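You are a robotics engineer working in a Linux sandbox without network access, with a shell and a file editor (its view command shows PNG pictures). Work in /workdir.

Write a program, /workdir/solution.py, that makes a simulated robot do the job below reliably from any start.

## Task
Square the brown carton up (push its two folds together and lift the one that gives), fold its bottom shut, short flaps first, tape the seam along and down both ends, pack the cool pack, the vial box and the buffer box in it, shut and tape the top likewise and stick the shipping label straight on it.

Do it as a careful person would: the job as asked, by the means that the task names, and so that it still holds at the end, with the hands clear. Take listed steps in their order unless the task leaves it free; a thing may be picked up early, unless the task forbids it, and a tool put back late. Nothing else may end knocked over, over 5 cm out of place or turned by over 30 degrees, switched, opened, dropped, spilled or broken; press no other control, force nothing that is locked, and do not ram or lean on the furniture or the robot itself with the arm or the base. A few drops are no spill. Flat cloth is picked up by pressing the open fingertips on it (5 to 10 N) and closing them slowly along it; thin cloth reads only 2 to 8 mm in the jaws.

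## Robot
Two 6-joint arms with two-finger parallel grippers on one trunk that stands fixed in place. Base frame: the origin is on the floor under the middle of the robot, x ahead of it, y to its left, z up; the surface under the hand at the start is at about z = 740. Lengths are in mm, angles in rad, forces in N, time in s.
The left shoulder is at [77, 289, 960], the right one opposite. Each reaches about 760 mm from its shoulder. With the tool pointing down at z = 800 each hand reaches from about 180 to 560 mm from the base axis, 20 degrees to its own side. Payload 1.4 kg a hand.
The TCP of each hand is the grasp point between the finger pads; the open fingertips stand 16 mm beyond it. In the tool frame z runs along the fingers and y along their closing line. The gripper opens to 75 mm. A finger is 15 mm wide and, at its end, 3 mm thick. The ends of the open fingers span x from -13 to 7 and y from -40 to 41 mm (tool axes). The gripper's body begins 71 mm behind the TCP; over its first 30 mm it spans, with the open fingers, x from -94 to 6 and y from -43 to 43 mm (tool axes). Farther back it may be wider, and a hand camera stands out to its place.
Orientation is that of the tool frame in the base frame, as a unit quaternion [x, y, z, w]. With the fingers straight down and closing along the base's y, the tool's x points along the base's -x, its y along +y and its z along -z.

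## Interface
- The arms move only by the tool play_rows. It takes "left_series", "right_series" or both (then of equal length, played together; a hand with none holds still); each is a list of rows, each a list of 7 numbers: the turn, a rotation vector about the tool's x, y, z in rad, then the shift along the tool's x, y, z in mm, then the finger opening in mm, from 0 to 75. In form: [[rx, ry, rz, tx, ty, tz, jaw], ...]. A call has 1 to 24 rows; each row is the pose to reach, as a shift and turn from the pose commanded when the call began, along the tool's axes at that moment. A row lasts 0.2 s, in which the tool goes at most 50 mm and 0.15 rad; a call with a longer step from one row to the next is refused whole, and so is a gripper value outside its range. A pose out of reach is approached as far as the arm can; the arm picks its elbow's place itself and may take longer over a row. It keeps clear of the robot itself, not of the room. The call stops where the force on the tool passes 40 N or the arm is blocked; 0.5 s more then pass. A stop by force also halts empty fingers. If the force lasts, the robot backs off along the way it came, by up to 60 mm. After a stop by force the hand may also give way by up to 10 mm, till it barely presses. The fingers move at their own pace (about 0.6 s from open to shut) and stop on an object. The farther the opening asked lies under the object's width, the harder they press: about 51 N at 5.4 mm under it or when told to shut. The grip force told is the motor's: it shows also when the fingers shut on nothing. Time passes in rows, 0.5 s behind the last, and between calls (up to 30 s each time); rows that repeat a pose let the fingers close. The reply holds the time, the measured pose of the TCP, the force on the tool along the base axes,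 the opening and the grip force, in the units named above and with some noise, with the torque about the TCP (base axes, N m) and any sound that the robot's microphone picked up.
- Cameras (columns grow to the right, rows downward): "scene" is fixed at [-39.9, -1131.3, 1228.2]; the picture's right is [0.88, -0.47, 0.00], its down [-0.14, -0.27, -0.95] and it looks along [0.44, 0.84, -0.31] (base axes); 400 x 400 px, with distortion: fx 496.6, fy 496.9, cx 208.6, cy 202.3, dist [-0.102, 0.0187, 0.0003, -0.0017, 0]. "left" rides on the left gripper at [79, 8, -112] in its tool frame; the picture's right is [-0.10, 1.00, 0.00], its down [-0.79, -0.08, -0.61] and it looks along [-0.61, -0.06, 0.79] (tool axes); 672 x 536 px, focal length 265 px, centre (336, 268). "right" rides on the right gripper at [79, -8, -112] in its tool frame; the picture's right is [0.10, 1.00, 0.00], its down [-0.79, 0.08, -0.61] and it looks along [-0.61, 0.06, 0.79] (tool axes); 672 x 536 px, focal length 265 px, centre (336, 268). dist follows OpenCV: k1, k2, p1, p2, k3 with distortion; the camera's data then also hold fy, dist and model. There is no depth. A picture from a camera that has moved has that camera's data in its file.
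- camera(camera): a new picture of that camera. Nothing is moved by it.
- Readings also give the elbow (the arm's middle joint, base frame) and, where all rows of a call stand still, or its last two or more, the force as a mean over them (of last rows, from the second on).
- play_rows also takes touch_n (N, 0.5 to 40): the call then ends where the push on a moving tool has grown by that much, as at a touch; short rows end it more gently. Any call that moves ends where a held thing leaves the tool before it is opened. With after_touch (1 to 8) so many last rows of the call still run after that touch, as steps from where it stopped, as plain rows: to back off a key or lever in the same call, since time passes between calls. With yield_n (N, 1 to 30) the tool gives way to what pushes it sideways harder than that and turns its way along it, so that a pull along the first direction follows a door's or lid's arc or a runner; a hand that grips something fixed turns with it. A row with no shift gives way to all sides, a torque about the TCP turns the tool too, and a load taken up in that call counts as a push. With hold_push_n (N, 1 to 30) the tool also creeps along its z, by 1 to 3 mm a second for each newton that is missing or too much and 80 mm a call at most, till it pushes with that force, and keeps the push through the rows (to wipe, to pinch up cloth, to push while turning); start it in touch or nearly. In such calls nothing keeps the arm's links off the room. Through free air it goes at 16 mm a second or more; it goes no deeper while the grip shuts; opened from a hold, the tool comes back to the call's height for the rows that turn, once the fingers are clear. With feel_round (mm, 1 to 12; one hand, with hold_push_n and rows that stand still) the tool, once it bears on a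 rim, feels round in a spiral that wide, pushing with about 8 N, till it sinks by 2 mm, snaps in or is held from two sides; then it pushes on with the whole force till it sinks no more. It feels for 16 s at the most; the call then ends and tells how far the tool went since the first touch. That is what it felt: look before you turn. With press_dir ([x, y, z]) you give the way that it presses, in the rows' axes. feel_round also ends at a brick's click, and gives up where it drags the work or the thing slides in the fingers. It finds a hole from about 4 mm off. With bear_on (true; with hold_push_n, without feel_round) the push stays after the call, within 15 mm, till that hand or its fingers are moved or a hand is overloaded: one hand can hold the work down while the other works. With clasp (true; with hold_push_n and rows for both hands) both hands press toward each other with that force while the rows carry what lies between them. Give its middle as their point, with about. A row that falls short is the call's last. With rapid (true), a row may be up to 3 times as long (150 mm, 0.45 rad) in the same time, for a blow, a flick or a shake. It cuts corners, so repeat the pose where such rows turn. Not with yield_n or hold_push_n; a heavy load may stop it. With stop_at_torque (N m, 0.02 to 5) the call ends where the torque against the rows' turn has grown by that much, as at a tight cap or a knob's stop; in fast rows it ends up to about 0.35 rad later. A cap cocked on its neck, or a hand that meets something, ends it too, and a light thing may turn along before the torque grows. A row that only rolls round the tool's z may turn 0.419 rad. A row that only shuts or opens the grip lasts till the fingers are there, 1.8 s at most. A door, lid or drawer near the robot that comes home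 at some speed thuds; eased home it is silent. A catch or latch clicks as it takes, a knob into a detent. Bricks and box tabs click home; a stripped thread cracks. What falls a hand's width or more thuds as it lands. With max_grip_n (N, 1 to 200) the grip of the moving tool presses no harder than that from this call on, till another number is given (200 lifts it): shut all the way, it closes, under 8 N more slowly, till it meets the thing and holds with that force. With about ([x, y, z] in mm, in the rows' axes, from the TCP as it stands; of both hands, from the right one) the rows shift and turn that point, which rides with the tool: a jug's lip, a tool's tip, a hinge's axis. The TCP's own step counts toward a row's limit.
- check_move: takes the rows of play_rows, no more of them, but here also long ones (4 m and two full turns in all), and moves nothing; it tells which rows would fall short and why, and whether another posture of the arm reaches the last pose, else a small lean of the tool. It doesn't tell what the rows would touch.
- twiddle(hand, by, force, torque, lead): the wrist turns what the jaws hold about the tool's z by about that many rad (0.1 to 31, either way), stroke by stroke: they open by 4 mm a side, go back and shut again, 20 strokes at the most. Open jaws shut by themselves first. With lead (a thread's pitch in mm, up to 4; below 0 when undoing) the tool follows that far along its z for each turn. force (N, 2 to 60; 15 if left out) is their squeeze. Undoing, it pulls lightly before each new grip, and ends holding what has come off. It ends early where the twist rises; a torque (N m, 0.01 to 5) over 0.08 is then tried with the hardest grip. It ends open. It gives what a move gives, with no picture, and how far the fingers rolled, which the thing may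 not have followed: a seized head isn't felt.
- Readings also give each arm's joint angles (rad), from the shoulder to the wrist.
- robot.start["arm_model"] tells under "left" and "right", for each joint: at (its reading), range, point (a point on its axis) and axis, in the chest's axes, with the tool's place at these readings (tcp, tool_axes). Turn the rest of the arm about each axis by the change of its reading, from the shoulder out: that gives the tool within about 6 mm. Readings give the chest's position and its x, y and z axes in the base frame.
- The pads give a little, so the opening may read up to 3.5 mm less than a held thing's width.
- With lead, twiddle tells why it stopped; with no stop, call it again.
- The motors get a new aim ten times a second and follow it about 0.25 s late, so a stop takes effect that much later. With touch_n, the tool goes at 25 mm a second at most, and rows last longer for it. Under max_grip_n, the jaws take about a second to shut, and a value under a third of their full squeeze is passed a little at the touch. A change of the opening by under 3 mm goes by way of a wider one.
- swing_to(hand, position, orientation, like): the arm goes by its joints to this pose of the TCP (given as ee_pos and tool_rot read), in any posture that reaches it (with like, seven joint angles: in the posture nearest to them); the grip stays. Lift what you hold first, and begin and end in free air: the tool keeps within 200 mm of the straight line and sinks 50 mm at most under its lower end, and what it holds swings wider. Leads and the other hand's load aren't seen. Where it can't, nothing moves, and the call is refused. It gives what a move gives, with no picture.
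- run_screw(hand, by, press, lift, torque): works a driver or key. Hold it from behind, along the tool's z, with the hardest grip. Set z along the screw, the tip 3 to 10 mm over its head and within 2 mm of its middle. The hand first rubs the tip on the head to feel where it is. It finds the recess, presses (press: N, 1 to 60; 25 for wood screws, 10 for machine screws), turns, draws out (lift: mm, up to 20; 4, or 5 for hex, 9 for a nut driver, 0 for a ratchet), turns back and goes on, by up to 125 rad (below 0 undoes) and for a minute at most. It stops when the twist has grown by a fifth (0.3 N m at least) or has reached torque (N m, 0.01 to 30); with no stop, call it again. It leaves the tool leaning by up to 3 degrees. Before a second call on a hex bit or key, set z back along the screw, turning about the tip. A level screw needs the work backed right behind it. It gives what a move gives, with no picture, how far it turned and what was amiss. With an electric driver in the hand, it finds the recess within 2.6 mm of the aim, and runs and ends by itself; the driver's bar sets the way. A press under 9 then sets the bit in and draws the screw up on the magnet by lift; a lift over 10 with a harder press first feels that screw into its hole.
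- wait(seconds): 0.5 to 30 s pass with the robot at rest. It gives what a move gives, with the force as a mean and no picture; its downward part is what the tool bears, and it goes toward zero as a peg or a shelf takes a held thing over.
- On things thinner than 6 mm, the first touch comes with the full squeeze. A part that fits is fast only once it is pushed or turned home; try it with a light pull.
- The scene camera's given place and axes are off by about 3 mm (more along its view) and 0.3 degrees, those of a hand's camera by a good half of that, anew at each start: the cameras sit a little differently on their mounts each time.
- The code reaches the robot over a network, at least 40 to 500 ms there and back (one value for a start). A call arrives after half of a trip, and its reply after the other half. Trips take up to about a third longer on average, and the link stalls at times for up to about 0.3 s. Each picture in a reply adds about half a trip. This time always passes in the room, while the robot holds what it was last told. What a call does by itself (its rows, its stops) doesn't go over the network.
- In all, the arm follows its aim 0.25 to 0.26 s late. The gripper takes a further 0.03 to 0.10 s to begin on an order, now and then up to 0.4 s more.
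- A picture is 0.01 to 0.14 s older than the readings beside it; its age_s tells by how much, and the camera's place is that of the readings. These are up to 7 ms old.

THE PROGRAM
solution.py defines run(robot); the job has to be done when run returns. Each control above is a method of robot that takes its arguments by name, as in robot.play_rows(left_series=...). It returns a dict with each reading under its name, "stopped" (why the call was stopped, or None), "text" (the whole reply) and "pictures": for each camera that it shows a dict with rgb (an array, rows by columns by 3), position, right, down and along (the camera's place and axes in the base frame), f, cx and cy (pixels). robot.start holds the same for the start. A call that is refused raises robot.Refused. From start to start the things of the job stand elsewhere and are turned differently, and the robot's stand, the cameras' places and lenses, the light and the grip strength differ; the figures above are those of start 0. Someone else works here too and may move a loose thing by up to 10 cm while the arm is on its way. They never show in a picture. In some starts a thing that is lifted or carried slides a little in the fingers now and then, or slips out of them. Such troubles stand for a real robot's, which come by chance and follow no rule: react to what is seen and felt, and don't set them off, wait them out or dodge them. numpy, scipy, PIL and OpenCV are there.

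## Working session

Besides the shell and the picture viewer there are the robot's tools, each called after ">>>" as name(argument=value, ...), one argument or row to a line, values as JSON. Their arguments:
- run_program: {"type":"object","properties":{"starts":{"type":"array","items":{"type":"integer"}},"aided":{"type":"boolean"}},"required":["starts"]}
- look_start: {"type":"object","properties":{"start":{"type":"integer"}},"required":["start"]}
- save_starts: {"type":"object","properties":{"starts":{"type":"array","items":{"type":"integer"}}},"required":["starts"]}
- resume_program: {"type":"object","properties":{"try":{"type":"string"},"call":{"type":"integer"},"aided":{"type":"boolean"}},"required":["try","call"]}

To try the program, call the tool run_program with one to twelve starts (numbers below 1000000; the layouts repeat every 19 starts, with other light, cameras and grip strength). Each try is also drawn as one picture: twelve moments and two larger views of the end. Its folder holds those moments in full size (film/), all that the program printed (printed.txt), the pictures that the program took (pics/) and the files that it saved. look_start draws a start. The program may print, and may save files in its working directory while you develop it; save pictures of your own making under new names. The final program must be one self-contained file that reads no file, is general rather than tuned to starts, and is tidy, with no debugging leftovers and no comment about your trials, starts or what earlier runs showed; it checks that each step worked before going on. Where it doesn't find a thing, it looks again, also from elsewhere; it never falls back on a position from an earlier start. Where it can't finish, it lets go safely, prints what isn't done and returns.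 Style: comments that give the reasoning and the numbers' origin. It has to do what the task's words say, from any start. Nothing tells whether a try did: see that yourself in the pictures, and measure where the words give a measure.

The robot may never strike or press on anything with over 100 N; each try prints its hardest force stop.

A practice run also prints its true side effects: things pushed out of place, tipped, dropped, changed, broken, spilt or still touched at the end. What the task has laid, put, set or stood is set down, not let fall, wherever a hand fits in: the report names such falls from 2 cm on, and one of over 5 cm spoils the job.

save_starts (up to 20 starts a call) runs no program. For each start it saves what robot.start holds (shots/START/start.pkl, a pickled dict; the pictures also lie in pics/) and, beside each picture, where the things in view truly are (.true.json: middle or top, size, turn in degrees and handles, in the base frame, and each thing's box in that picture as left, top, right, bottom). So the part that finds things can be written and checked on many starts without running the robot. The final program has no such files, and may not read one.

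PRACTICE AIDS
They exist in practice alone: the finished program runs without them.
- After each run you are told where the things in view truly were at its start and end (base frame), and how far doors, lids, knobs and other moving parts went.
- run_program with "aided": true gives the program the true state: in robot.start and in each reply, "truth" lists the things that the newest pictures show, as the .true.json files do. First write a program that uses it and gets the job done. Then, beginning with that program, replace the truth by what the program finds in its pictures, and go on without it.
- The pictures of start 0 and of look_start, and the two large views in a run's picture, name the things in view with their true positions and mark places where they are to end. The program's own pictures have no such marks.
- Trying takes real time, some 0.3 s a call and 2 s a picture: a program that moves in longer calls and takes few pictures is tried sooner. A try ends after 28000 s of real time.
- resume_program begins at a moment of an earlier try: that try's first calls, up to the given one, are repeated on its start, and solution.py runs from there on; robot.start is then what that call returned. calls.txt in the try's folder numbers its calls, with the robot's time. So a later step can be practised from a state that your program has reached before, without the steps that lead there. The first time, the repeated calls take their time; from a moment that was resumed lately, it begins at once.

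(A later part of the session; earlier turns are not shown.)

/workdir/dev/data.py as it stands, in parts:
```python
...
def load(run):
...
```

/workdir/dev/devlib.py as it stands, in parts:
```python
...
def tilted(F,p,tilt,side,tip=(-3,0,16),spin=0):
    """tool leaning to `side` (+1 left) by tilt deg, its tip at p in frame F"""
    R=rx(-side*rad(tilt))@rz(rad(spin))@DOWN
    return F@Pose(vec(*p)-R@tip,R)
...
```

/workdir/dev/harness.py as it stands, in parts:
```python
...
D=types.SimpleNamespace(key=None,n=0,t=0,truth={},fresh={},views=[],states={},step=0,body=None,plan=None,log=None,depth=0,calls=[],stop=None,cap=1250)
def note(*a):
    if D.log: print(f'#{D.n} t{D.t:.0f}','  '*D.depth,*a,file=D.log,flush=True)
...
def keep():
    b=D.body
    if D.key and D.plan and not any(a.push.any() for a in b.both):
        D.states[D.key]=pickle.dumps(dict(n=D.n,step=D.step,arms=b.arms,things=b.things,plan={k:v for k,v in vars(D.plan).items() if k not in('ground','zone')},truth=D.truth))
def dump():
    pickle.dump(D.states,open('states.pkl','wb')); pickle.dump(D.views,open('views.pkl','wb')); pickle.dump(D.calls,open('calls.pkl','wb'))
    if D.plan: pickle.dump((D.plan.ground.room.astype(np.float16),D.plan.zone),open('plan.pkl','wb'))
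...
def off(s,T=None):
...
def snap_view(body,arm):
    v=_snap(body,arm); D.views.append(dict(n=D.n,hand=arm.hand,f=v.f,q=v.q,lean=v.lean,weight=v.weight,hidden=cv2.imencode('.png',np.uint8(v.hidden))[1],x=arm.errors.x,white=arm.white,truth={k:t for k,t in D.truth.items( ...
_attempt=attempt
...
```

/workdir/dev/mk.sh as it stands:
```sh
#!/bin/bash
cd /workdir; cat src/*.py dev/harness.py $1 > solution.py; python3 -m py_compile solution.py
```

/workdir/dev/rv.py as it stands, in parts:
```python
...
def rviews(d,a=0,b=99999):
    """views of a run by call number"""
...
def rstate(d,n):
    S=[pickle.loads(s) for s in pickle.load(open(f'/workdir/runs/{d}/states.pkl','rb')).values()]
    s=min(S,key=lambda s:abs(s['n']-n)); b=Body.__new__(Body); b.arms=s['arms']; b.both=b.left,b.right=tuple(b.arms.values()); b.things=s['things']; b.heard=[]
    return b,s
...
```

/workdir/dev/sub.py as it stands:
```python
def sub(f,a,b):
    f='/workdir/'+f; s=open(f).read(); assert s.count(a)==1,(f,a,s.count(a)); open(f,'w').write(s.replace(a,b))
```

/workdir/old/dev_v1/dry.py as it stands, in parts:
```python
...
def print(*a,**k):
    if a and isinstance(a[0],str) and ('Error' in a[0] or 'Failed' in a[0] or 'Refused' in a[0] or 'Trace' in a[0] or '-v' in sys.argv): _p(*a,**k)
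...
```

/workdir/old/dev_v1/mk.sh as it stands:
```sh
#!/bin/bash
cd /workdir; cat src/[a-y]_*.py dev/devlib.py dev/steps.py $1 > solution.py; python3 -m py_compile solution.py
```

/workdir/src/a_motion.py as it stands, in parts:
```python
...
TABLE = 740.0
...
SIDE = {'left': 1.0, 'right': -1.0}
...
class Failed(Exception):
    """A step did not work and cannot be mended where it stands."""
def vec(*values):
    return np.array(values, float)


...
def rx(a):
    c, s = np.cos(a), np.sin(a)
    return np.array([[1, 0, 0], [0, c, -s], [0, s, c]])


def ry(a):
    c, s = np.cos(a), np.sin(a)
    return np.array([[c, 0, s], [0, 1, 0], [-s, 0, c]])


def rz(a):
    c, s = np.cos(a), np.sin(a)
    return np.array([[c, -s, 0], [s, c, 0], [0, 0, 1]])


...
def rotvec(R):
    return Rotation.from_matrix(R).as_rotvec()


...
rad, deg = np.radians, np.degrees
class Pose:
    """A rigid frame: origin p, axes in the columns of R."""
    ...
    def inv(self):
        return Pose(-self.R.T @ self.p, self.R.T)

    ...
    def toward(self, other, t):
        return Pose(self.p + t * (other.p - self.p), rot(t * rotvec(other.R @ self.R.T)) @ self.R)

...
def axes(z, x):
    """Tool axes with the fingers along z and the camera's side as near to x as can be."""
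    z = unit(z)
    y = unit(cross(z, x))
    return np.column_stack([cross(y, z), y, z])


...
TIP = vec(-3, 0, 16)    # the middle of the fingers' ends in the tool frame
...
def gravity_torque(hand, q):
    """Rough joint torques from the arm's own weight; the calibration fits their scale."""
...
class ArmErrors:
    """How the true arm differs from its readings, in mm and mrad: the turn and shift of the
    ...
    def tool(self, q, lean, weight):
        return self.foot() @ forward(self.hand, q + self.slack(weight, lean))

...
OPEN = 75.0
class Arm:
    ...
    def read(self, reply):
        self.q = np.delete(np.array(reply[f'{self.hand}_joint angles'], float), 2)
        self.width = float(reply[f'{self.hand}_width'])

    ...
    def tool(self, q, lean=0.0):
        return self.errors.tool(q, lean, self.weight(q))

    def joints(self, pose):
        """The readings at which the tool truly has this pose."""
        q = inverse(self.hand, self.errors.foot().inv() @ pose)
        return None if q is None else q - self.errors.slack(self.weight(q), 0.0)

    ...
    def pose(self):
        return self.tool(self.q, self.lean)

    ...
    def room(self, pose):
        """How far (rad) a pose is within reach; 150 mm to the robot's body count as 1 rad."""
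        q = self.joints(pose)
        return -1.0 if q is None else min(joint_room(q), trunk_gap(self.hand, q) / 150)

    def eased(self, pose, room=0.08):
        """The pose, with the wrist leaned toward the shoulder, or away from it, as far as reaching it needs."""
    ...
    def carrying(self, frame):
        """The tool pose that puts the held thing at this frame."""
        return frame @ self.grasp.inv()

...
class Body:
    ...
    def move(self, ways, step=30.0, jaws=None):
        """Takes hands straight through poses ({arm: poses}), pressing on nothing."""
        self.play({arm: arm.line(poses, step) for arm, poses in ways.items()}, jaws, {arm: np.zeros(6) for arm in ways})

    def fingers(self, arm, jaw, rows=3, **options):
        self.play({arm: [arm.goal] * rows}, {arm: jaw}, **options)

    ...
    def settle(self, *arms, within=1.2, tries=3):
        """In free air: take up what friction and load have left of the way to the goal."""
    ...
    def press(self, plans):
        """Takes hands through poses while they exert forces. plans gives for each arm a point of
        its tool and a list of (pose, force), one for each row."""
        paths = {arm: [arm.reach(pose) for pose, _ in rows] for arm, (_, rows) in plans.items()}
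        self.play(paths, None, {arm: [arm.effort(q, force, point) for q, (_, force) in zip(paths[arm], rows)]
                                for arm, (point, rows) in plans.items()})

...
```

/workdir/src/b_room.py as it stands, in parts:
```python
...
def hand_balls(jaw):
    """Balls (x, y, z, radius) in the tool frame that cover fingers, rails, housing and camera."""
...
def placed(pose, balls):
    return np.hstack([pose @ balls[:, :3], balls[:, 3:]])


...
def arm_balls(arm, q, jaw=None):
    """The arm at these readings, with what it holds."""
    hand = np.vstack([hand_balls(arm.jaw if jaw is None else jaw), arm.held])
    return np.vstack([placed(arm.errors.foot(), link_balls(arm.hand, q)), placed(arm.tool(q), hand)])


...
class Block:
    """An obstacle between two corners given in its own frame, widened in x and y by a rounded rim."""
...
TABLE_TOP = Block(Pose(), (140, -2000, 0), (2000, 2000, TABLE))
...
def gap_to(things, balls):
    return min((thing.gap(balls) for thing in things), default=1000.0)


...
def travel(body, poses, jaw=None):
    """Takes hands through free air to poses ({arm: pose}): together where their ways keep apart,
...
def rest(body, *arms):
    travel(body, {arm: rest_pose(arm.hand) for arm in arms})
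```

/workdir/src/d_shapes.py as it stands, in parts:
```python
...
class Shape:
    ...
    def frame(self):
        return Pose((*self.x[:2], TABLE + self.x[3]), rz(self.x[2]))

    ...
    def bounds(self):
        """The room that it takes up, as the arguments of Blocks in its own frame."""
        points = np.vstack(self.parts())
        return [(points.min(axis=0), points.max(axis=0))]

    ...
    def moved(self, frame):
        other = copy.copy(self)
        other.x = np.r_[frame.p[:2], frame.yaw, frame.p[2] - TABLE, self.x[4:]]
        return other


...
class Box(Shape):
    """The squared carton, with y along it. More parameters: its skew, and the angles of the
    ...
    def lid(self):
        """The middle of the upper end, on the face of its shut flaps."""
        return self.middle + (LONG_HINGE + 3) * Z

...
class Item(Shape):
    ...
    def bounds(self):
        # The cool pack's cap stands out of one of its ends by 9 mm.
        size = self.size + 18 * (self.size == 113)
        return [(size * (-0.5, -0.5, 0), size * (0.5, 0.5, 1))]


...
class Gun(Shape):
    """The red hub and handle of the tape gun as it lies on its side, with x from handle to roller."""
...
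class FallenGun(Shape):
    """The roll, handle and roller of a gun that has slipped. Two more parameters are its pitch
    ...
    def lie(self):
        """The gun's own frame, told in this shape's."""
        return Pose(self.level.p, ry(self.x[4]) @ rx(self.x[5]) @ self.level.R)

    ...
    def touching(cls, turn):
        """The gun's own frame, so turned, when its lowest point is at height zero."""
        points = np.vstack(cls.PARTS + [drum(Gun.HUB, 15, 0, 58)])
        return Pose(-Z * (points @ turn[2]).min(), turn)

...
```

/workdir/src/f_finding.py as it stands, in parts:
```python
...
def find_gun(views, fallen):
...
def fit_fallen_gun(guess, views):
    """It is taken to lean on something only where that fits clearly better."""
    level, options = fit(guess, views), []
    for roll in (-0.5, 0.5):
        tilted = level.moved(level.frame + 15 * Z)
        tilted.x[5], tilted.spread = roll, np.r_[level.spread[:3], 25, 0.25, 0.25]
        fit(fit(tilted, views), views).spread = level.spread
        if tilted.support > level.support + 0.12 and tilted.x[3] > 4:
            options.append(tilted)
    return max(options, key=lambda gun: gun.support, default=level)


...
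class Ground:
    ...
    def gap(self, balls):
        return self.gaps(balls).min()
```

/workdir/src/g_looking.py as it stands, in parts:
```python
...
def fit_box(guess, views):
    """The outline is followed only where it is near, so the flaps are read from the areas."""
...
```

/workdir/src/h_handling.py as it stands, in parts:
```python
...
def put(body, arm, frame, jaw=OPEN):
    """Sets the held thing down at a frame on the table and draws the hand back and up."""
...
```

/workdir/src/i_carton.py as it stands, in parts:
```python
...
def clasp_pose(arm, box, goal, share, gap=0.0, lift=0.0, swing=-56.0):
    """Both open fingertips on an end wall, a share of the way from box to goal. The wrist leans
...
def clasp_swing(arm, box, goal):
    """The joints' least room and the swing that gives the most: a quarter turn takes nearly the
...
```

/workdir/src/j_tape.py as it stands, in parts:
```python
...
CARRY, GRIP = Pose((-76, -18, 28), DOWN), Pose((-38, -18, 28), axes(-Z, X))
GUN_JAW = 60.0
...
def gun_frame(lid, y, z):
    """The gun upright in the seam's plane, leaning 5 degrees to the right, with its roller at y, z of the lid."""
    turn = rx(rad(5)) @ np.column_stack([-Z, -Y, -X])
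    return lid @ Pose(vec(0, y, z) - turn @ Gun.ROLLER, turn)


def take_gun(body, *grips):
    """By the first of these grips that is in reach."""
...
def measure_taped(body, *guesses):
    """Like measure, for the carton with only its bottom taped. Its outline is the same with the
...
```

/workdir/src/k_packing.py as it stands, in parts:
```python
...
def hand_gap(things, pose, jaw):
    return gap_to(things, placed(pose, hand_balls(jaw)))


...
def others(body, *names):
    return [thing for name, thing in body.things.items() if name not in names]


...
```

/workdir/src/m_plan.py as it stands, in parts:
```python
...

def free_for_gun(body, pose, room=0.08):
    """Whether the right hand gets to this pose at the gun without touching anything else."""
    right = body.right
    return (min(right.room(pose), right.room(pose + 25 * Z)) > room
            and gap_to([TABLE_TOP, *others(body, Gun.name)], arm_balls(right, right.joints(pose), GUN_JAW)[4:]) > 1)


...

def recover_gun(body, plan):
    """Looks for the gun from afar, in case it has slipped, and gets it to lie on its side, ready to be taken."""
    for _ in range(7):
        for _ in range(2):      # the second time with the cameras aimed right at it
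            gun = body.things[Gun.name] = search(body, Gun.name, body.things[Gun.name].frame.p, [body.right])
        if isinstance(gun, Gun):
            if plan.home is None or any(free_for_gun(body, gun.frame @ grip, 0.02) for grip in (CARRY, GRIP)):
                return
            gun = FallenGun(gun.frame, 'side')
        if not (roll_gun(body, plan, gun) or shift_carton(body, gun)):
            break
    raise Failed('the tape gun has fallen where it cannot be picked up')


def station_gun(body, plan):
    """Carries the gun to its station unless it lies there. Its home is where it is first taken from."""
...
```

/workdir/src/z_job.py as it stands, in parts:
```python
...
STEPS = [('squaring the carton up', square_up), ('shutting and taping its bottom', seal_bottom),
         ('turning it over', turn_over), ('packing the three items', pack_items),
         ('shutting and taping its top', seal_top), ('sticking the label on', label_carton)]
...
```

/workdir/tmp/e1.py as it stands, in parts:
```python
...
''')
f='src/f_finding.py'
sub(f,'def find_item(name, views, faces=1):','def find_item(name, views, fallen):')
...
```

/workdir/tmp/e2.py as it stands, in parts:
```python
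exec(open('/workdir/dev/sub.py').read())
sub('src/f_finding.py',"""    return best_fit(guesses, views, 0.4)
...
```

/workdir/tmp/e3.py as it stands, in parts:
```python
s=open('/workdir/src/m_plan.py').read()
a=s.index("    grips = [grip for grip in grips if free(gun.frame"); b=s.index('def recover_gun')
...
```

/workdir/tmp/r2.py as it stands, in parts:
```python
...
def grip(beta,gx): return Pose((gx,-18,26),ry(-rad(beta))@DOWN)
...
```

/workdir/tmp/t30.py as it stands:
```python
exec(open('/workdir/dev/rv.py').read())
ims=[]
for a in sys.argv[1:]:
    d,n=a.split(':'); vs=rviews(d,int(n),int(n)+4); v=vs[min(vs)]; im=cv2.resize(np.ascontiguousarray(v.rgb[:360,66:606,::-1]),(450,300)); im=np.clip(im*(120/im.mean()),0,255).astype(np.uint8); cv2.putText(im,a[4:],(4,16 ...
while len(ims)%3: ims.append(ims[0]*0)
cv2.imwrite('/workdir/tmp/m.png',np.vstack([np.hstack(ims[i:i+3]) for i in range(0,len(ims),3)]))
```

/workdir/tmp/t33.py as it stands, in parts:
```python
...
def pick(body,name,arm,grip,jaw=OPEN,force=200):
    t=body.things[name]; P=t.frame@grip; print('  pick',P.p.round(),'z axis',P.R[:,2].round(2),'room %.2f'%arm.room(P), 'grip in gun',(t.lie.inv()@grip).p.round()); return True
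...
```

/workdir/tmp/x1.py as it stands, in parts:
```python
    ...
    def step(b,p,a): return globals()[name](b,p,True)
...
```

```bash
cd /workdir; for d in runs/075_start9 runs/078_start{7,1,3,5,6,11,14,15,17} runs/083_start{70,69,62}; do echo "$d: $(grep -c 'left the tool' $d/log.txt) drops; $(grep ' gauge' $d/log.txt | sed 's/.*gauge //; s/ (array.*//' | tr -s ' ' | tr '\n' ' ')"; done
cat > tmp/t37.py <<'EOF'
exec(open('/workdir/dev/rv.py').read())
for f in sorted(glob.glob('/workdir/runs/0[78]*/log.txt')):
    d=os.path.dirname(f)
    try: C={c[0]:c for c in pickle.load(open(d+'/calls.pkl','rb'))}; V=pickle.load(open(d+'/views.pkl','rb'))
    except Exception: continue
    x={v['hand']:v['x'] for v in V}
    if len(x)<2 or len(x['left'])!=36: continue
    L=open(f).read().split('\n'); st=None
    for i,l in enumerate(L):
        m=re.match(r'#(\d+) t\d+\s+= measure \(from (\d+)\) ([a-z ]+) \[\s*([-\d.]+)',l)
        if m and st=='stilts' and pend:
            ns=[n for n in range(pend,int(m[2])+1) if n in C and C[n][2]['left'][1].any()]; o=[]
            for n in ns:
              for h in SIDE:
                e=ArmErrors(h); e.x=x[h]; q=np.delete(np.array(C[n][1][h+'_joint angles']),2); g=C[n][2][h][0]
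                P,G=(e.tool(k,0.0,gravity_torque(h,k)) for k in(q,g)); o.append('%3.0f %3.0f %3.0f r%4.1f'%(*(P@TIP-G@TIP),deg(rotvec(G.R.T@P.R)[0])))
            print(d[-11:].rjust(11),m[4],' | '.join(o))
        if m: st=m[3]; pend=None
        m=re.match(r'#(\d+) t\d+\s+> clasp',l)
        if m: pend=int(m[1])
EOF
python3 tmp/t37.py | awk 'NR%3==0 || $2<340 || $2>430'
```

```text
runs/075_start9: 0 drops; [ 1.1 -0.1 0.5] [ 0.4 -0.1 0.8] [ 0. -0.1 1.4] [ 0.5 -0.1 1. ] [ 1.6 -0. 1.6] [0.6 0. 1.1] [-0.1 -0.1 1.5] [-0.2 -0. 1.2] [ 1.1 -0.1 1. ] [0.6 0.1 1.4] [1.2 0.1 1.5] [-0.2 -0.1 1.5] [-0.1 -0. 1.5] [0.5 0.1 2.2] [-0.1 -0.2 2.1] [ 0.4 -0. 1.4] [-0.3 -0.1 2.4] 
runs/078_start7: 1 drops; #238 t508 FAILED the tape gun has slipped out check_hold:1638 < gauge_gun:2091 < gauge_gun:2989 < tape_half:2129 < seal:2219 < seal_bottom:2809 [ 0.1 -0.1 1.3] [-0.6 -0.2 1.6] 
runs/078_start1: 2 drops; [ 0.1 -0.3 1.5] [ 1.1 -0.5 2.8] [ 0.4 -0.3 2. ] [ 0.3 -0.3 2.2] 
runs/078_start3: 0 drops; [ 1. 0.1 -2.1] [ 0. -0. 1.2] [ 1.8 0.2 -4. ] [ 0.4 -0.1 1.3] 
runs/078_start5: 2 drops; [-0.2 -0.2 1.4] [ 0.9 -0.2 2. ] 
runs/078_start6: 0 drops; [-0.7 -0.2 1.7] [-0.2 -0.2 2. ] [-2.1 0. 3. ] [-2.1 -0.1 1.8] [-0.7 -0. 3. ] [-1.3 -0. 2.3] [-0.9 -0.1 2.3] [-1.9 -0.2 2.2] [-1.4 0. 2.4] 
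runs/078_start11: 0 drops; [ 0.3 -0.3 1.7] [-0. -0.4 1.3] [-0.9 0.1 -2.1] [-0.3 -0.3 1.6] 
runs/078_start14: 0 drops; [ 0.7 -0.1 -0.4] [ 0.8 0. -0.1] [ 1.1 -0. -0.2] [ 0.8 -0. 0.3] 
runs/078_start15: 0 drops; [ 0.6 -0.4 1.9] [ 0.4 -0.2 1.3] [-0.1 -0.1 1.3] [ 1.4 -0.1 2.3] [-0.1 -0.2 2.8] [ 0.5 -0.1 2.2] [ 0.1 -0.2 3.5] [ 1.5 -0.1 2.8] [ 0.8 -0.2 3.2] 
runs/078_start17: 2 drops; [ 2.2 0. -3.1] [ 1.1 -0.1 1.2] [ 1. -0. 1.9] [0.6 0.2 1.8] [ 1.5 0.1 -1.9] [ 0.3 -0. 2.3] [0.7 0. 2.1] [0.6 0.1 1.8] 
runs/083_start70: 0 drops; [ 0.5 -0. 1.2] [ 0.9 -0.1 1. ] 
runs/083_start69: 4 drops; [ 0.6 -0.1 1.9] [ 0.9 0.2 -2.3] [0.7 0.3 1.2] 
runs/083_start62: 0 drops; [-0.7 -0.2 2.5] [-0.3 -0.1 2.1] [ 1.4 -0.3 2.8] [ 0.5 -0.3 2.4] 
075_start16 398.1  50  15 -11 r-52.0 |  34   3 -12 r44.9 |   1  21 -21 r 0.3 |   2 -20 -22 r 0.1
/075_start9 301.1  52  15  -8 r-52.6 |  36   3  -0 r42.2 |   2  21 -28 r 0.5 |   3 -22 -18 r-0.1
/076_start0 397.1  51  14 -13 r-52.9 |  32   1 -13 r43.7 |   0  22 -23 r 0.1 |   3 -20 -24 r-0.5
/076_start2 398.6  55  13  -8 r-51.7 |  29   1 -11 r45.5 |   1  19 -22 r-0.1 |  -1 -20 -18 r 0.2
/076_start8 397.4  56  17  -5 r-50.9 |  30   3 -20 r45.5 |   2  21 -19 r 0.2 |   1 -20 -25 r 0.0
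078_start14 372.9  44  17 -15 r-53.5 |  37   3  -7 r43.3 |  -1  20 -23 r-0.2 |   1 -21 -20 r-0.3
/078_start3 392.4  47  14 -10 r-52.2 |  31   1 -14 r45.5 |  -3  21 -22 r 0.1 |   0 -20 -22 r-0.2
/078_start7 444.5  50  18  -7 r-51.8 |  33   6  -3 r43.8 |  -1  21 -23 r-0.1 |   0 -19 -23 r 0.1
079_start25 394.8  42  14 -17 r-53.5 |  32   1  -4 r44.8 |  -2  18 -27 r-0.4 |  -2 -21 -15 r 0.5
079_start32 396.7  52  15  -7 r-51.7 |  30   4 -16 r44.8 |   1  21 -20 r 0.1 |  -1 -21 -24 r 0.1
079_start36 399.5  58  13   0 r-50.0 |  32   2 -18 r45.7 |   2  22 -17 r 0.1 |   2 -20 -25 r-0.4
082_start51 361.7  48  16  -7 r-51.7 |  35   5  -4 r44.7 |  -1  20 -20 r-0.3 |  -2 -19 -22 r 0.3
083_start62 396.7  48  13 -10 r-51.5 |  28   2 -15 r46.5 |  -1  21 -22 r-0.0 |   0 -21 -19 r 0.2
083_start74 387.5  45  12 -14 r-51.6 |  40   1  -6 r44.8 |  -3  19 -23 r-0.0 |   1 -22 -19 r-0.4
```

```bash
cd /workdir; grep -n "= roll_gun False" -B2 runs/083_start72/log.txt | head -3 | cut -c1-180; cat > tmp/t38.py <<'EOF'
exec(open('/workdir/dev/rv.py').read())
for a in sys.argv[1:]:
    d,n=a.split(':'); vs=list(rviews(d,int(n)-3,int(n)).values()); gun=find_gun(vs,True)
    body,s=rstate(d,int(n)); right=body.right
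    if isinstance(gun,Gun): gun=FallenGun(gun.frame,'side')
    print(a,gun.rests_on,gun.frame.p.round(),deg(gun.x[[2,4,5]]).round(),'label',body.things['label'].frame.p.round())
    roll=Block(Pose(), *Gun(Pose()).bounds()[0])
    turns = {'side': np.eye(3), 'roller': rx(rad(22)), 'hub': FallenGun.TURNS['roll'] @ rx(-rad(22))}
    rolled = gun.touching(turns.get(gun.rests_on, rx(-rad(22))))
    for x,side in ((-64, 1), (-82, 1), (-86, -1), (-102, 1), (-102, -1),(-125,1),(-125,-1)):
        o=[]
        for lean in (-50,-38,-25,-12,0,12,25,38,50):
            g=Pose((x, -18, 29), gun.level.R.T @ ry(rad(lean)) @ axes(-Z, side * X)); P=gun.frame@gun.lie@g
            c='a' if abs(g.R[0,2])>=np.sin(rad(35)) else '.'
            c+='r' if roll.gap(placed(g, hand_balls(GUN_JAW)))<=5 else '.'
            c+='t' if TABLE_TOP.gap(placed(rolled @ g + TABLE * Z, hand_balls(GUN_JAW)))<=1 else '.'
            rm=min(right.room(P),right.room(P+25*Z))
            c+='R' if rm<=0.08 else 'C' if not free_for_gun(body,P) else '.'
            o.append(c+'%5.2f'%rm)
        print('  ',x,side,' '.join(o))
EOF
python3 tmp/t38.py 083_start63:347 083_start73:452 083_start69:817 083_start67:378
```

```text
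81-#326 t662    = search roll [ 398.8 -413.9] -132.0° s0.57 | true {'centre': [419.0, -431.0, 789.0], 'yaw': -132.0, 'tilt': 90}
82-#326 t662    > roll_gun  
83:#326 t662    = roll_gun False
083_start63:347 roll [ 407. -564.  740.] [113.   0.  -0.] label [ 535. -438.  740.]
   -64 1 ...R-1.00 ...R-1.00 ...R-1.00 ...R-1.00 ...R-0.14 .r.. 0.48 ar.. 0.80 ar.. 1.05 ar.. 1.04
   -82 1 ...R-1.00 ...R-1.00 ...R-1.00 ...R-1.00 ...R-1.00 .r.. 0.36 ar.. 0.73 ar.. 0.99 ar.. 1.08
   -86 -1 ...R-1.00 ...R-1.00 ...R-1.00 ...R-0.64 .r.R-0.61 .r.R-0.58 ar.R-0.58 ar.R-0.61 ar.R-0.66
   -102 1 ...R-1.00 ...R-1.00 ...R-1.00 ...R-1.00 ...R-1.00 .r.. 0.19 ar.. 0.63 ar.. 0.91 ar.. 1.08
   -102 -1 ...R-1.00 ...R-1.00 ...R-1.00 ...R-0.65 ...R-0.62 .r.R-0.60 ar.R-0.60 ar.R-0.62 ar.R-0.68
   -125 1 ...R-1.00 ...R-1.00 ...R-1.00 ...R-1.00 ...R-1.00 .r.R-1.00 ar.. 0.50 ar.. 0.82 ar.. 1.03
   -125 -1 ...R-1.00 ...R-1.00 ...R-1.00 ...R-1.00 ...R-0.64 .r.R-0.62 ar.R-0.62 ar.R-0.64 ar.R-0.70
083_start73:452 roll [ 514. -431.  740.] [125.   0.  -0.] label [ 678. -326.  740.]
   -64 1 ...R-1.00 ...R-1.00 ...R-1.00 ...R-1.00 ...R-1.00 .r.. 0.30 ar.. 0.66 ar.. 0.92 ar.. 1.04
   -82 1 ...R-1.00 ...R-1.00 ...R-1.00 ...R-1.00 ...R-1.00 .r.. 0.14 ar.. 0.58 ar.. 0.86 ar.. 1.05
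   -86 -1 ...R-1.00 ...R-1.00 ...R-1.00 ...R-1.00 .r.R-0.49 .r.R-0.47 ar.R-0.46 ar.R-0.49 ar.R-0.55
   -102 1 ...R-1.00 ...R-1.00 ...R-1.00 ...R-1.00 ...R-1.00 .r.R-1.00 ar.. 0.48 ar.. 0.78 ar.. 0.98
   -102 -1 ...R-1.00 ...R-1.00 ...R-1.00 ...R-1.00 ...R-0.51 .r.R-0.48 ar.R-0.48 ar.R-0.51 ar.R-0.57
   -125 1 ...R-1.00 ...R-1.00 ...R-1.00 ...R-1.00 ...R-1.00 .r.R-1.00 ar.. 0.33 ar.. 0.68 ar.. 0.90
   -125 -1 ...R-1.00 ...R-1.00 ...R-1.00 ...R-1.00 ...R-0.53 .r.R-0.51 ar.R-0.51 ar.R-0.54 ar.R-0.60
083_start69:817 roll [ 460. -312.  740.] [57.  0. -0.] label [ 631. -397.  740.]
   -64 1 .... 0.54 .... 0.46 .... 0.37 .... 0.27 .... 0.18 .r.R 0.07 ar.R-0.06 ar.R-0.22 ar.R-0.39
   -82 1 .... 0.62 .... 0.52 .... 0.42 .... 0.32 .... 0.23 .r.. 0.12 ar.R-0.02 ar.R-0.18 ar.R-0.36
   -86 -1 .... 0.61 .... 0.71 .... 0.81 .... 0.90 .r.. 0.81 .r.. 0.68 ar.. 0.52 ar.. 0.32 ar.. 0.10
   -102 1 ...C 0.65 .... 0.60 .... 0.49 .... 0.38 .... 0.28 .r.. 0.17 ar.R 0.03 ar.R-0.13 ar.R-0.31
   -102 -1 .... 0.54 .... 0.65 .... 0.76 .... 0.85 .... 0.84 .r.. 0.72 ar.. 0.57 ar.. 0.38 ar.C 0.17
   -125 1 ...C 0.60 ...C 0.59 ...C 0.56 .... 0.45 .... 0.35 .r.. 0.23 ar.. 0.09 ar.R-0.07 ar.R-0.26
   -125 -1 .... 0.43 .... 0.57 .... 0.69 .... 0.79 .... 0.88 .r.. 0.79 ar.C 0.65 ar.C 0.47 ar.C 0.27
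083_start67:378 side [ 618. -328.  740.] [101.   0.   0.] label [ 697. -328.  740.]
   -64 1 a..R-1.00 a..R-1.00 ...R-1.00 ...R-1.00 ...R-1.00 ...R-1.00 ...R-1.00 ar.R-1.00 ar.R-1.00
   -82 1 a..R-1.00 a..R-1.00 ...R-1.00 ...R-1.00 ...R-1.00 ...R-1.00 ...R-1.00 ar.R-1.00 ar.R-1.00
   -86 -1 a..R-1.00 a..R-1.00 ...R-1.00 ...R-1.00 ...R-1.00 .r.R-1.00 .r.R-1.00 ar.R-1.00 ar.R-1.00
   -102 1 a..R-1.00 a..R-1.00 ...R-1.00 ...R-1.00 ...R-1.00 ...R-1.00 ...R-1.00 ar.R-1.00 ar.R-1.00
   -102 -1 a..R-1.00 a..R-1.00 ...R-1.00 ...R-1.00 ...R-1.00 ...R-1.00 .r.R-1.00 ar.R-1.00 ar.R-1.00
   -125 1 a..R-1.00 a..R-1.00 ...R-1.00 ...R-1.00 ...R-1.00 ...R-1.00 ...R-1.00 ar.R-1.00 ar.R-1.00
   -125 -1 a..R-1.00 a..R-1.00 ...R-1.00 ...R-1.00 ...R-1.00 ...R-1.00 .r.R-1.00 ar.R-1.00 ar.R-1.00
```

```bash
cd /workdir; cat > tmp/t39.py <<'EOF'
import glob,re,os,pickle
for f in sorted(glob.glob('/workdir/runs/0[78]*/log.txt')):
    L=open(f).read().split('\n'); d=os.path.dirname(f)
    for i,l in enumerate(L):
        if 'FAILED' in l and ('left the tool' in l or 'slipped' in l) and not any('INJECT' in k for k in L[max(0,i-3):i]):
            n=int(l.split()[0][1:]); t=int(l.split()[1][1:])
            pk=[k for k in L[:i] if '> pick' in k or '> peel' in k][-1]; tp=[k for k in L[:i] if 'confirm' in k][-1]
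            try: C={c[0]:c for c in pickle.load(open(d+'/calls.pkl','rb'))}; c=C[max(k for k in C if k<=n)][1]; h='right' if 'right' in pk else 'left'; pos=[round(v) for v in c[h+'_ee_pos']]
            except Exception: pos=None
            nx=next((k for k in L[i:i+14] if '= search' in k or '= seen_inside True' in k or '= refind' in k),'')
            print(d[-11:],' '.join(pk.split()[4:6]),'dt',t-int(tp.split()[1][1:]),pos,'<'.join(re.findall(r'(\w+):\d+',l)[-4:-1]),'=>',' '.join(nx.split()[3:])[:60])
EOF
python3 tmp/t39.py
```

```text
/074_start7 vial box dt 70 [373, 260, 807] park<clear_one<make_room => refind carton (from 135) [380.5 1. ] 1.1° s1.00 | err [-1.5 
075_start10 buffer box dt 70 [339, 67, 858] fold_long_flaps<seal => refind tape gun (from 599) [ 420.4 -473.8] 71.1° s0.98 | err
075_start12 buffer box dt 70 [336, 68, 857] fold_long_flaps<seal => refind tape gun (from 729) [ 367.3 -472.9] 56.9° s0.96 | err
075_start13 tape gun dt 30 [290, -106, 1046] fold_long_flaps<seal => refind tape gun (from 385) [ 433. -475.1] 70.8° s0.96 | err 
/075_start3 tape gun dt 31 [289, -111, 1033] fold_long_flaps<seal => refind tape gun (from 255) [ 406. -519.2] 54.9° s0.95 | err 
/075_start3 buffer box dt 63 [331, 71, 854] fold_long_flaps<seal => 
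/075_start3 buffer box dt 31 [328, 75, 855] fold_long_flaps<seal => refind tape gun (from 843) [ 405.8 -519.6] 55.5° s0.96 | err
/075_start7 tape gun dt 62 [415, -397, 1090] move<tape_half<seal => search [ 382.1 -644.6] 21.2° s0.97 | err [-4.9 -0.6] 0.2°
/075_start9 tape gun dt 31 [277, -107, 1034] fold_long_flaps<seal => refind tape gun (from 311) [ 405.7 -468.1] 55.4° s0.98 | err
/076_start0 vial box dt 12 [299, 260, 808] move<pick<pack => refind vial box (from 485) [298.5 267.2] 90.2° s0.83 | err [
/076_start1 tape gun dt 13 [404, -431, 969] move<tape_half<seal => 
/076_start5 vial box dt 10 [329, 396, 853] check_hold<pick<pack => refind vial box (from 449) [344.4 394.3] 81.0° s0.77 | err [
/078_start1 tape gun dt 17 [396, -378, 1001] move<tape_half<seal => search [ 480.4 -442.3] 116.5° s0.93 | err [ 4.4 -6.3] 0.5°
078_start17 cool pack dt 15 [343, -135, 835] park<clear_one<make_room => refind carton (from 122) [ 393.1 -150.8] 12.9° s0.97 | err [
/078_start5 cool pack dt 12 [455, 330, 834] travel<lay_in<pack => search [456.9 321.4] 171.2° s0.77 | err [ 1.9 -3.6] -0.8°
/078_start7 tape gun dt 15 [383, -309, 1213] gauge_gun<tape_half<seal => search roll [ 445.7 -424.9] 88.8° s0.59 | true {'centre': [4
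079_start28 tape gun dt 48 [376, -323, 1187] move<tape_half<seal => search roll [ 335.3 -186. ] -113.6° s0.74 | true {'centre': 
079_start31 tape gun dt 15 [389, -356, 1122] move<tape_half<seal => search roll [ 420.9 -471.7] 87.6° s0.71 | true {'centre': [3
079_start31 tape gun dt 20 [390, -175, 1067] _set<tape_half<seal => search [ 489. -379.1] 102.9° s0.90 | err [-2. -3.1] -0.1°
082_start51 tape gun dt 15 [431, -564, 811] _set<put<station_gun => search [ 451.6 -487.8] 59.4° s0.95 | err [-1.4 2.2] 0.4°
082_start54 vial box dt 12 [342, 350, 805] move<pick<pack => search [348.1 355.8] 90.7° s0.63 | err [3.1 4.8] -0.3°
083_start69 tape gun dt 12 [400, -579, 812] take_gun<station_gun<make_room => refind carton (from 176) [374.9 -18.6] -0.8° s1.00 | err [ 0
083_start69 buffer box dt 13 [377, 247, 800] park<clear_one<make_room => refind carton (from 231) [374.9 -19.4] -0.8° s1.00 | err [ 0
```

```bash
cd /workdir; cat > tmp/t40.py <<'EOF'
exec(open('/workdir/dev/rv.py').read())
body,s=rstate('083_start73',452); right=body.right
body.things={'leaflet':body.things['leaflet']}
roll=Block(Pose(), *Gun(Pose()).bounds()[0]); rng=np.random.default_rng(0)
turns = {'side': np.eye(3), 'roller': rx(rad(22)), 'hub': FallenGun.TURNS['roll'] @ rx(-rad(22))}
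for st in ('roll','side','hub','roller','both'):
    g0=FallenGun(Pose(),st); poses=[Pose((rng.uniform(270,600),rng.uniform(-640,-200),TABLE),rz(rng.uniform(0,6.28))) for _ in range(150)]
    o=[]
    for sways in ((0,),(0,-20,20),(0,-20,20,-35,35),(0,-20,20,-35,35,-50,50)):
        grips = [Pose((x, -18, 29), rx(rad(sw)) @ g0.level.R.T @ ry(rad(lean)) @ axes(-Z, side * X)) for sw in sways
             for x, side in ((-64, 1), (-82, 1), (-86, -1), (-102, 1), (-102, -1)) for lean in (0, -12, -25, 12, 25, -38,38, 50)]
        grips = [grip for grip in grips if abs(grip.R[0, 2]) < np.sin(rad(35)) and roll.gap(placed(grip, hand_balls(GUN_JAW))) > 5]
        o.append('%d: %.2f'%(len(grips),np.mean([any(free_for_gun(body,P@g0.level@g) for g in grips) for P in poses])))
    print(st,o)
EOF
python3 tmp/t40.py; python3 tmp/t30.py 083_start63:347 083_start73:452 083_start72:326 083_start72:304 083_start67:378
```

```text
roll ['19: 0.69', '55: 0.83', '91: 0.89', '127: 0.93']
side ['22: 0.86', '65: 0.93', '103: 0.93', '141: 0.93']
hub ['22: 0.89', '65: 0.93', '103: 0.93', '141: 0.93']
roller ['16: 0.43', '46: 0.43', '82: 0.43', '124: 0.43']
both ['15: 0.71', '45: 0.86', '75: 0.91', '105: 0.95']
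```

View /workdir/tmp/m.png

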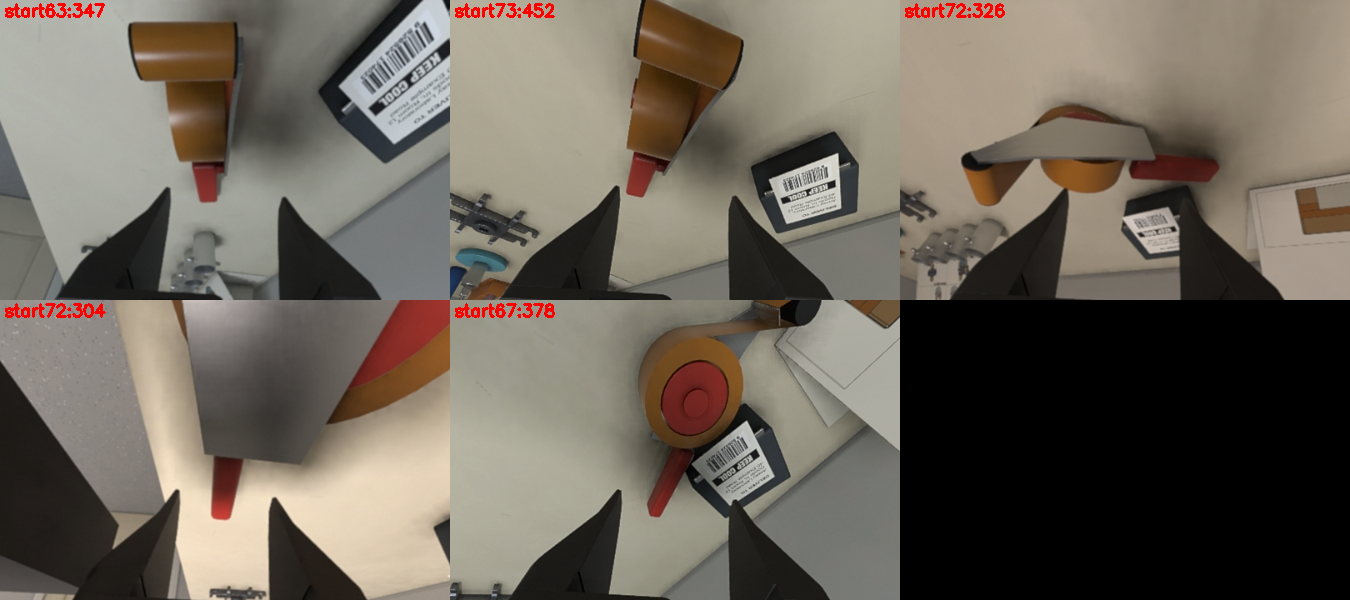

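```bash
cd /workdir; cat > tmp/ed.py <<'EOF'
exec(open('/workdir/dev/sub.py').read())
s=open('/workdir/src/m_plan.py').read()
a=s.index('def free_for_gun'); b=s.index('def recover_gun')
s=s[:a]+'''def free_for_gun(body, pose, room=0.08, jaw=GUN_JAW):
    """Whether the right hand gets to this pose at the gun without touching anything else."""
    right = body.right
    return (min(right.room(pose), right.room(pose + 25 * Z)) > room
            and gap_to([TABLE_TOP, *others(body, Gun.name)], arm_balls(right, right.joints(pose), jaw)[4:]) > 1)


def fallen_grips(gun):
    """Grips in the gun's own frame, each with the width between the jaws, the surest first: on the
    handle, there also leaning sideways, and across the roll of a gun that stands on edge."""
    roll, handle, _, strand, roller = (Block(Pose(), *bound) for bound in Gun(Pose()).bounds())
    turns = [gun.level.R.T @ ry(rad(lean)) @ axes(-Z, side * X) for side in (1, -1) for lean in (0, -12, -25, 12, 25, -38, 38, 50)]
    # The nearer the grip is to the roll, the less the gun's weight twists it; but the side plate begins at -45 mm.
    straight, swayed = ([(Pose((x, -18, 29), rx(rad(sway)) @ turn), gun.width + 0.25 * abs(sway), [roll]) for x in (-64, -84, -102)
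                         for sway in sways for turn in turns if abs(turn[0, 2]) < np.sin(rad(35))] for sways in ((0,), (-20, 20)))
    across = [(Pose(Gun.HUB * (1, 1, 0.5) - 40 * turn[:, 2], turn), 52.0, [handle, strand, roller])
              for turn in turns if abs(turn[2, 1]) > 0.9]
    return [(grip, width) for grip, width, parts in straight + across + swayed if hand_gap(parts, grip, fallen_jaw(width)) > 5]


def fallen_jaw(width):
    return GUN_JAW if width < 40 else OPEN


def rolled(gun):
    """The gun's own frame over the table after a quarter turn toward its side, and the grips that
    allow that. The table keeps the hand 22 degrees short of it; the gun sinks the rest."""
    turns = {'side': np.eye(3), 'roller': rx(rad(22)), 'hub': gun.TURNS['roll'] @ rx(-rad(22))}
    lie = gun.touching(turns.get(gun.rests_on, rx(-rad(22))))
    return lie, [(grip, width) for grip, width in fallen_grips(gun) if hand_gap([TABLE_TOP], lie @ grip + TABLE * Z, fallen_jaw(width)) > 1]


def roll_gun(body, plan, gun):
    """Takes a fallen gun and sets it down at a free place, rolled toward its side. Where no grip for
    that is in reach, it only puts the gun where one is. Returns whether there was a way."""
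    things, (lie, rolling) = others(body, Gun.name), rolled(gun)
    footprint = np.vstack([placed(frame, Gun(Pose()).balls()) for frame in (Pose(), lie)])
    on_roll = FallenGun(Pose(), 'roll')
    afterwards = [on_roll.level @ grip for grip, _ in rolled(on_roll)[1][:3]] if gun.rests_on == 'hub' else (CARRY, GRIP)

    def merit(place):
        balls = placed(place, footprint)
        return min(gap_to(things, balls), plan.ground.gap(balls) + 5, 30) - 0.03 * np.linalg.norm(place.p - (400, -430, TABLE))

    places = sorted((Pose((x, y, TABLE), rz(rad(yaw))) for x in range(240, 561, 40) for y in range(-580, -259, 40)
                     for yaw in range(0, 360, 20)), key=merit, reverse=True)
    places = list(itertools.takewhile(lambda place: merit(place) > 3, places))
    for lie, now, then in ((lie, rolling, afterwards), (gun.level, fallen_grips(gun), [gun.level @ grip for grip, _ in rolling[:3]])):
        now = [(grip, width) for grip, width in now if free_for_gun(body, gun.frame @ gun.lie @ grip, jaw=fallen_jaw(width))]
        for place, (grip, width) in itertools.product(places, now[:8]):
            jaw = fallen_jaw(width)
            if free_for_gun(body, place @ lie @ grip, jaw=jaw) and any(free_for_gun(body, place @ later, 0.25) for later in then):
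                body.things[Gun.name], gun.width = gun, width
                if pick(body, Gun.name, body.right, gun.lie @ grip, jaw):
                    put(body, body.right, place @ lie @ gun.lie.inv(), jaw)
                    body.things[Gun.name] = FallenGun(place, gun.rests_on)
                return True
    return False


'''+s[b:]
open('/workdir/src/m_plan.py','w').write(s)
sub('src/f_finding.py',"and tilted.x[3] > 4:","and tilted.x[3] > 4 and np.hypot(*tilted.x[4:]) < rad(50):")
EOF
python3 tmp/ed.py
cat > tmp/t40.py <<'EOF'
exec(open('/workdir/dev/rv.py').read())
body,s=rstate('083_start73',452); right=body.right
body.things={'leaflet':body.things['leaflet']}
rng=np.random.default_rng(0)
for st in ('roll','side','hub','roller','both'):
    g0=FallenGun(Pose(),st); poses=[Pose((rng.uniform(270,600),rng.uniform(-640,-200),TABLE),rz(rng.uniform(0,6.28))) for _ in range(150)]
    G=fallen_grips(g0)
    print(st,len(G),sum(w>50 for _,w in G),len(rolled(g0)[1]),sum(w>50 for _,w in rolled(g0)[1]),np.mean([any(free_for_gun(body,P@g0.level@g,jaw=fallen_jaw(w)) for g,w in G) for P in poses]))
EOF
python3 tmp/t40.py; grep -n "^def hand_balls" -B16 -A22 src/b_room.py; sed -n 70,83p runs/083_start72/log.txt | cut -c1-170
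```

```text
roll 70 8 70 8 0.9733333333333334
side 70 0 70 0 0.9266666666666666
hub 70 0 70 0 0.9333333333333333
roller 67 16 64 13 0.98
both 61 7 61 7 0.8666666666666667
5-def finger_corners(jaw, side):
6-    """A finger is a pyramid: 16 x 3 mm at its end, 96 x 33 mm at its root, 82 mm farther back."""
7-    return np.array([(x, side * (jaw / 2 + y), z) for z, back, thick in ((16, -10, 3), (-66, -90, 33))
8-                     for x in (back, 6) for y in (0, thick)], float)
9-
10-
11-def corners(low, high):
12-    return np.array(list(itertools.product(*zip(low, high))), float)
13-
14-
15-def balls_along(a, b, radius):
16-    count = int(np.linalg.norm(b - a) / 30) + 2
17-    return np.append(a, radius) + np.arange(count)[:, None] * np.append(b - a, 0) / (count - 1)
18-
19-
20-@functools.lru_cache(maxsize=100)
21:def hand_balls(jaw):
22-    """Balls (x, y, z, radius) in the tool frame that cover fingers, rails, housing and camera."""
23-    ends = np.vstack([finger_corners(jaw, side).reshape(2, 4, 3).transpose(1, 0, 2) for side in (-1, 1)])
24-    rails = [balls_along(vec(x, -40, -78), vec(x, 40, -78), 12) for x in (-80, -42, -4)]
25-    return np.vstack([balls_along(tip, root, 1) for tip, root in ends] + rails + [
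26-        balls_along(vec(-44, 0, -110), vec(-44, 0, -175), 35), balls_along(vec(0, 0, -135), vec(55, 0, -135), 13),
27-        [(84, 0, -122, 31)]])
28-
29-
30-def placed(pose, balls):
31-    return np.hstack([pose @ balls[:, :3], balls[:, 3:]])
32-
33-
34-def link_balls(hand, q):
35-    """Balls that cover the upper arm, the forearm, the wrist and the motor that stands out of it."""
36-    (shoulder, elbow, pitch, wrist), _ = chain(hand, q)
37-    plane = rz(-SIDE[hand] * q[0])
38-    knee = pitch - 245 * (plane @ ry(q[1] + q[2]))[:, 2]
39-    motor = wrist - 60 * (plane @ ry(q[1:4].sum()))[:, 0]
40-    return np.vstack([balls_along(shoulder, elbow, 42), balls_along(elbow, knee, 45), balls_along(knee, pitch, 36),
41-                      balls_along(pitch, wrist, 40), [(*motor, 36)]])
42-
43-
#298 t604    = search hub [ 273.1 -293.2] 89.5° s0.51 | true {'centre': [273.0, -294.0, 767.0], 'yaw': 91.0, 'tilt': 176}
#298 t604    > roll_gun  
#298 t604      > pick  tape gun right [-64.  18.  29.]@-0 60.0
#300 t612        = refind tape gun (from 300) hub [ 273.4 -293.4] 90.0° s0.59 | true {'centre': [273.0, -294.0, 767.0], 'yaw': 91.0, 'tilt': 176}
#304 t616        confirm tape gun s0.59 [0.6 0.6] s0.59 [0.6 0.6] ||  true {'centre': [273.0, -
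#310 t626      = pick True
#310 t626      > put  right [ 443. -454.  783.]@-120 60.0
#318 t644    = roll_gun True
#318 t644    > search  tape gun [ 400. -420.  740.] 
#322 t652    = search roll [ 398.2 -413.9] -132.1° s0.61 | true {'centre': [419.0, -431.0, 789.0], 'yaw': -132.0, 'tilt': 90}
#322 t652    > search  tape gun [ 398.2 -413.9  739.8] 
#326 t662    = search roll [ 398.8 -413.9] -132.0° s0.57 | true {'centre': [419.0, -431.0, 789.0], 'yaw': -132.0, 'tilt': 90}
#326 t662    > roll_gun  
#326 t662    = roll_gun False
```

```bash
cd /workdir; (python3 tmp/t33.py 083_start63:347 083_start73:452 083_start69:821 & python3 tmp/t33.py 083_start72:326 083_start72:298 083_start67:378 082_start44:479; wait)
cat > tmp/x3.py <<'EOF'

import random
D.cap=1500
def true_angle(body):
    snap_view(body,body.left); T=D.truth
    l,r=(vec(*T[f'brown carton {k} wall']['centre']) for k in('left','right')); f=[vec(*T[f'brown carton {k} bottom flap']['centre']) for k in('left','right')]
    d=(f[0]+f[1]-l-r)/2; fresh=[D.fresh[f'brown carton {k}']==D.n for k in('left wall','right wall','left bottom flap','right bottom flap')]
    return round(deg(np.arctan2(d[0],d[2])),1),((l+r)/2).round(),all(fresh)
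def clasp_test(body,plan,F):
    box=body.things['carton']; goal=Box(plan.places['lying shut'],'lying shut'); home=box.moved(plan.places['stilts'])
    swings = {arm: clasp_swing(arm, box, goal)[1] for arm in body.both}
    def at(arm, share, gap, lift=0): return clasp_pose(arm, box, goal, share, gap, lift, swings[arm])
    def squeeze(rows):
        body.press({arm: (TIP, [(at(arm, share, gap, lift), box.frame.toward(goal.frame, share).R @ (0, -arm.side * force, 0))
                                for share, gap, lift, force in rows]) for arm in body.both})
    travel(body, {arm: at(arm, 0, 30, 90) for arm in body.both}, OPEN)
    body.move({arm: [at(arm, 0, 22), at(arm, 0, 12)] for arm in body.both}, 22)
    body.settle(*body.both)
    squeeze([(0, gap, 0, force*F/7) for gap, force in ((6, 0), (2, 0), (0, 2), (0, 4), (0, 6), (0, 7), (0, 7))])
    squeeze([(0, 0, lift, F) for lift in (8, 16, 22)] + [(share, 0, 22, F) for share in np.linspace(0.04, 1, 21)])
    a=true_angle(body); note('CLASP',F,*a)
    if abs(a[0]-90)>25 and a[2]:
        squeeze([(1, 0, lift, F) for lift in (15, 9, 4, 0, -3, -3)]); note('CLASP down',*true_angle(body))
        squeeze([(1, gap, 0, force) for gap, force in ((0, 4), (0, 1), (5, 0), (15, 0), (22, 0))]); note('CLASP free',*true_angle(body))
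        body.things['carton']=goal; body.move({arm: [Pose(at(arm, 1, 45, 60).p, at(arm, 0.75, 45).R)] for arm in body.both})
        measure_taped(body,goal,box); return False
    box=home
    squeeze([(share, 0, 24, F) for share in np.linspace(0.96, 0, 18)]+[(0, 0, lift, F) for lift in (15, 9, 4, 0, -3, -3)]+[(0, gap, 0, force) for gap, force in ((0, 3), (0, 1), (5, 0), (15, 0), (22, 0))])
    body.move({arm: [at(arm, 0, 30, 90)] for arm in body.both})
    body.things['carton']=fit_box(home,[snap_view(body,a) for a in body.both]); note('back',off(body.things['carton'])[:90]); return body.things['carton'].support>0.6
def clasp_tests(body,plan,again):
    if again: return
    measure_taped(body, body.things['carton'])
    for F in (7,7,7,10,7,5,4,3):
        if not clasp_test(body,plan,F): break
def drop_test(body,plan,again):
    if again:
        recover_gun(body,plan); station_gun(body,plan); note('RECOVERED'); return
    right=body.right; rng=D.rng; box=body.things['carton']; lid=Box(plan.places['stilts'],'stilts').lid
    rest(body,body.left); station_gun(body,plan); take_gun(body,GRIP); aside=TABLE+143-lid.p[2]
    at=lambda y,z: right.carrying(gun_frame(lid,y,z))
    way=[right.eased(right.meant+40*Z),at(-260,aside),at(-190,-10),at(-160,60)]
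    k=rng.choice((0,0,0,1,2)); body.move({right:way[:k+1]+[way[k].toward(way[k+1],rng.uniform(0.3,1))]},25)
    note('DROP',right.pose.p,k); body.fingers(right,32,3); body.fingers(right,0,3); raise Failed('dropped')
D.rng=random.Random(os.getpid())
STEPS[2:]=[('clasps',clasp_tests)]+[('drop%d'%i,drop_test) for i in range(10)]
def attempt(body, step, plan):
    def traced_step(*a):
        try: return step(*a)
        except (Failed,body.robot.Refused) as e:
            note('FAILED',e,' < '.join(f'{f.name}:{f.lineno}' for f in traceback.extract_tb(e.__traceback__)[::-1] if f.name not in('g','traced_step')))
            if 'cannot be picked' in str(e) or 'gun is not to be seen' in str(e):
                D.bad=getattr(D,'bad',0)+1
                if D.bad>1: raise SystemExit
            raise
    D.step=step.__name__; D.bad=0; note('STEP',D.step); keep()
    r=_attempt(body,traced_step,plan)
    if D.step=='survey' and r[0]: D.plan=r[1]
    dump(); return r
_print=print
def print(*a,**k):
    if 'file' in k or 'Trouble' not in str(a[0]): _print(*a,**k)
EOF
dev/mk.sh tmp/x3.py; python3 dev/unused.py
```

```text
083_start63:347 ('roll', array([ 407., -564.,  740.]), np.float64(113.0))
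  pick [ 406. -636.  782.] z axis [ 0.3  0.1 -0.9] room 0.40 grip in gun [-64. -18.  29.]
  put [ 445. -490.  743.] -80.0
  roll True 0.7s
  shift False
083_start73:452 ('roll', array([ 514., -431.,  740.]), np.float64(125.0))
  pick [ 465. -409.  834.] z axis [ 0.1 -0.2 -1. ] room 0.77 grip in gun [ 59. -25.  27.]
  put [ 426. -464.  743.] 160.0
  roll True 1.2s
  shift False
083_start69:821 ('roll', array([ 461., -314.,  740.]), np.float64(55.0))
  pick [ 400. -351.  782.] z axis [ 0. -0. -1.] room 0.14 grip in gun [-64. -18.  29.]
  put [ 402. -466.  743.] 180.0
  roll True 0.8s
  shift False
083_start72:326 ('roll', array([ 399., -414.,  740.]), np.float64(-132.0))
  pick [ 410. -441.  826.] z axis [-0.4 -0.5 -0.8] room 0.22 grip in gun [ 26. -30.  27.]
  put [ 445. -426.  743.] -100.0
  roll True 1.0s
  shift False
083_start72:298 ('hub', array([ 273., -293.,  740.]), np.float64(90.0))
  roll False 8.0s
  shift False
083_start67:378 ('Gun', array([ 618., -328.,  740.]), np.float64(101.0))
  free [False, False]
  roll False 0.7s
  shift False
082_start44:479 ('side', array([ 411., -461.,  762.]), np.float64(59.0))
  pick [ 372. -519.  780.] z axis [ 0.6 -0.2 -0.8] room 0.51 grip in gun [-64. -18.  29.]
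  put [ 400. -420.  740.] 109.0
  roll True 1.0s
  shift False
unused local survey {'plan', 'again'}
unused local turn_over {'again'}
unused local label_carton {'again'}
unused def run
undefined set()
longest 151 lines 2996
```

```bash
cd /workdir; sed -i 's/rolled(on_roll)\[1\]\[:3\]/fallen_grips(on_roll)/' src/m_plan.py; python3 tmp/t33.py 083_start72:298 082_start44:289; dev/mk.sh tmp/x3.py
```

```text
083_start72:298 ('hub', array([ 273., -293.,  740.]), np.float64(90.0))
  roll False 8.1s
  shift False
082_start44:289 ('hub', array([ 375., -527.,  740.]), np.float64(70.0))
  roll False 5.9s
  shift False
```

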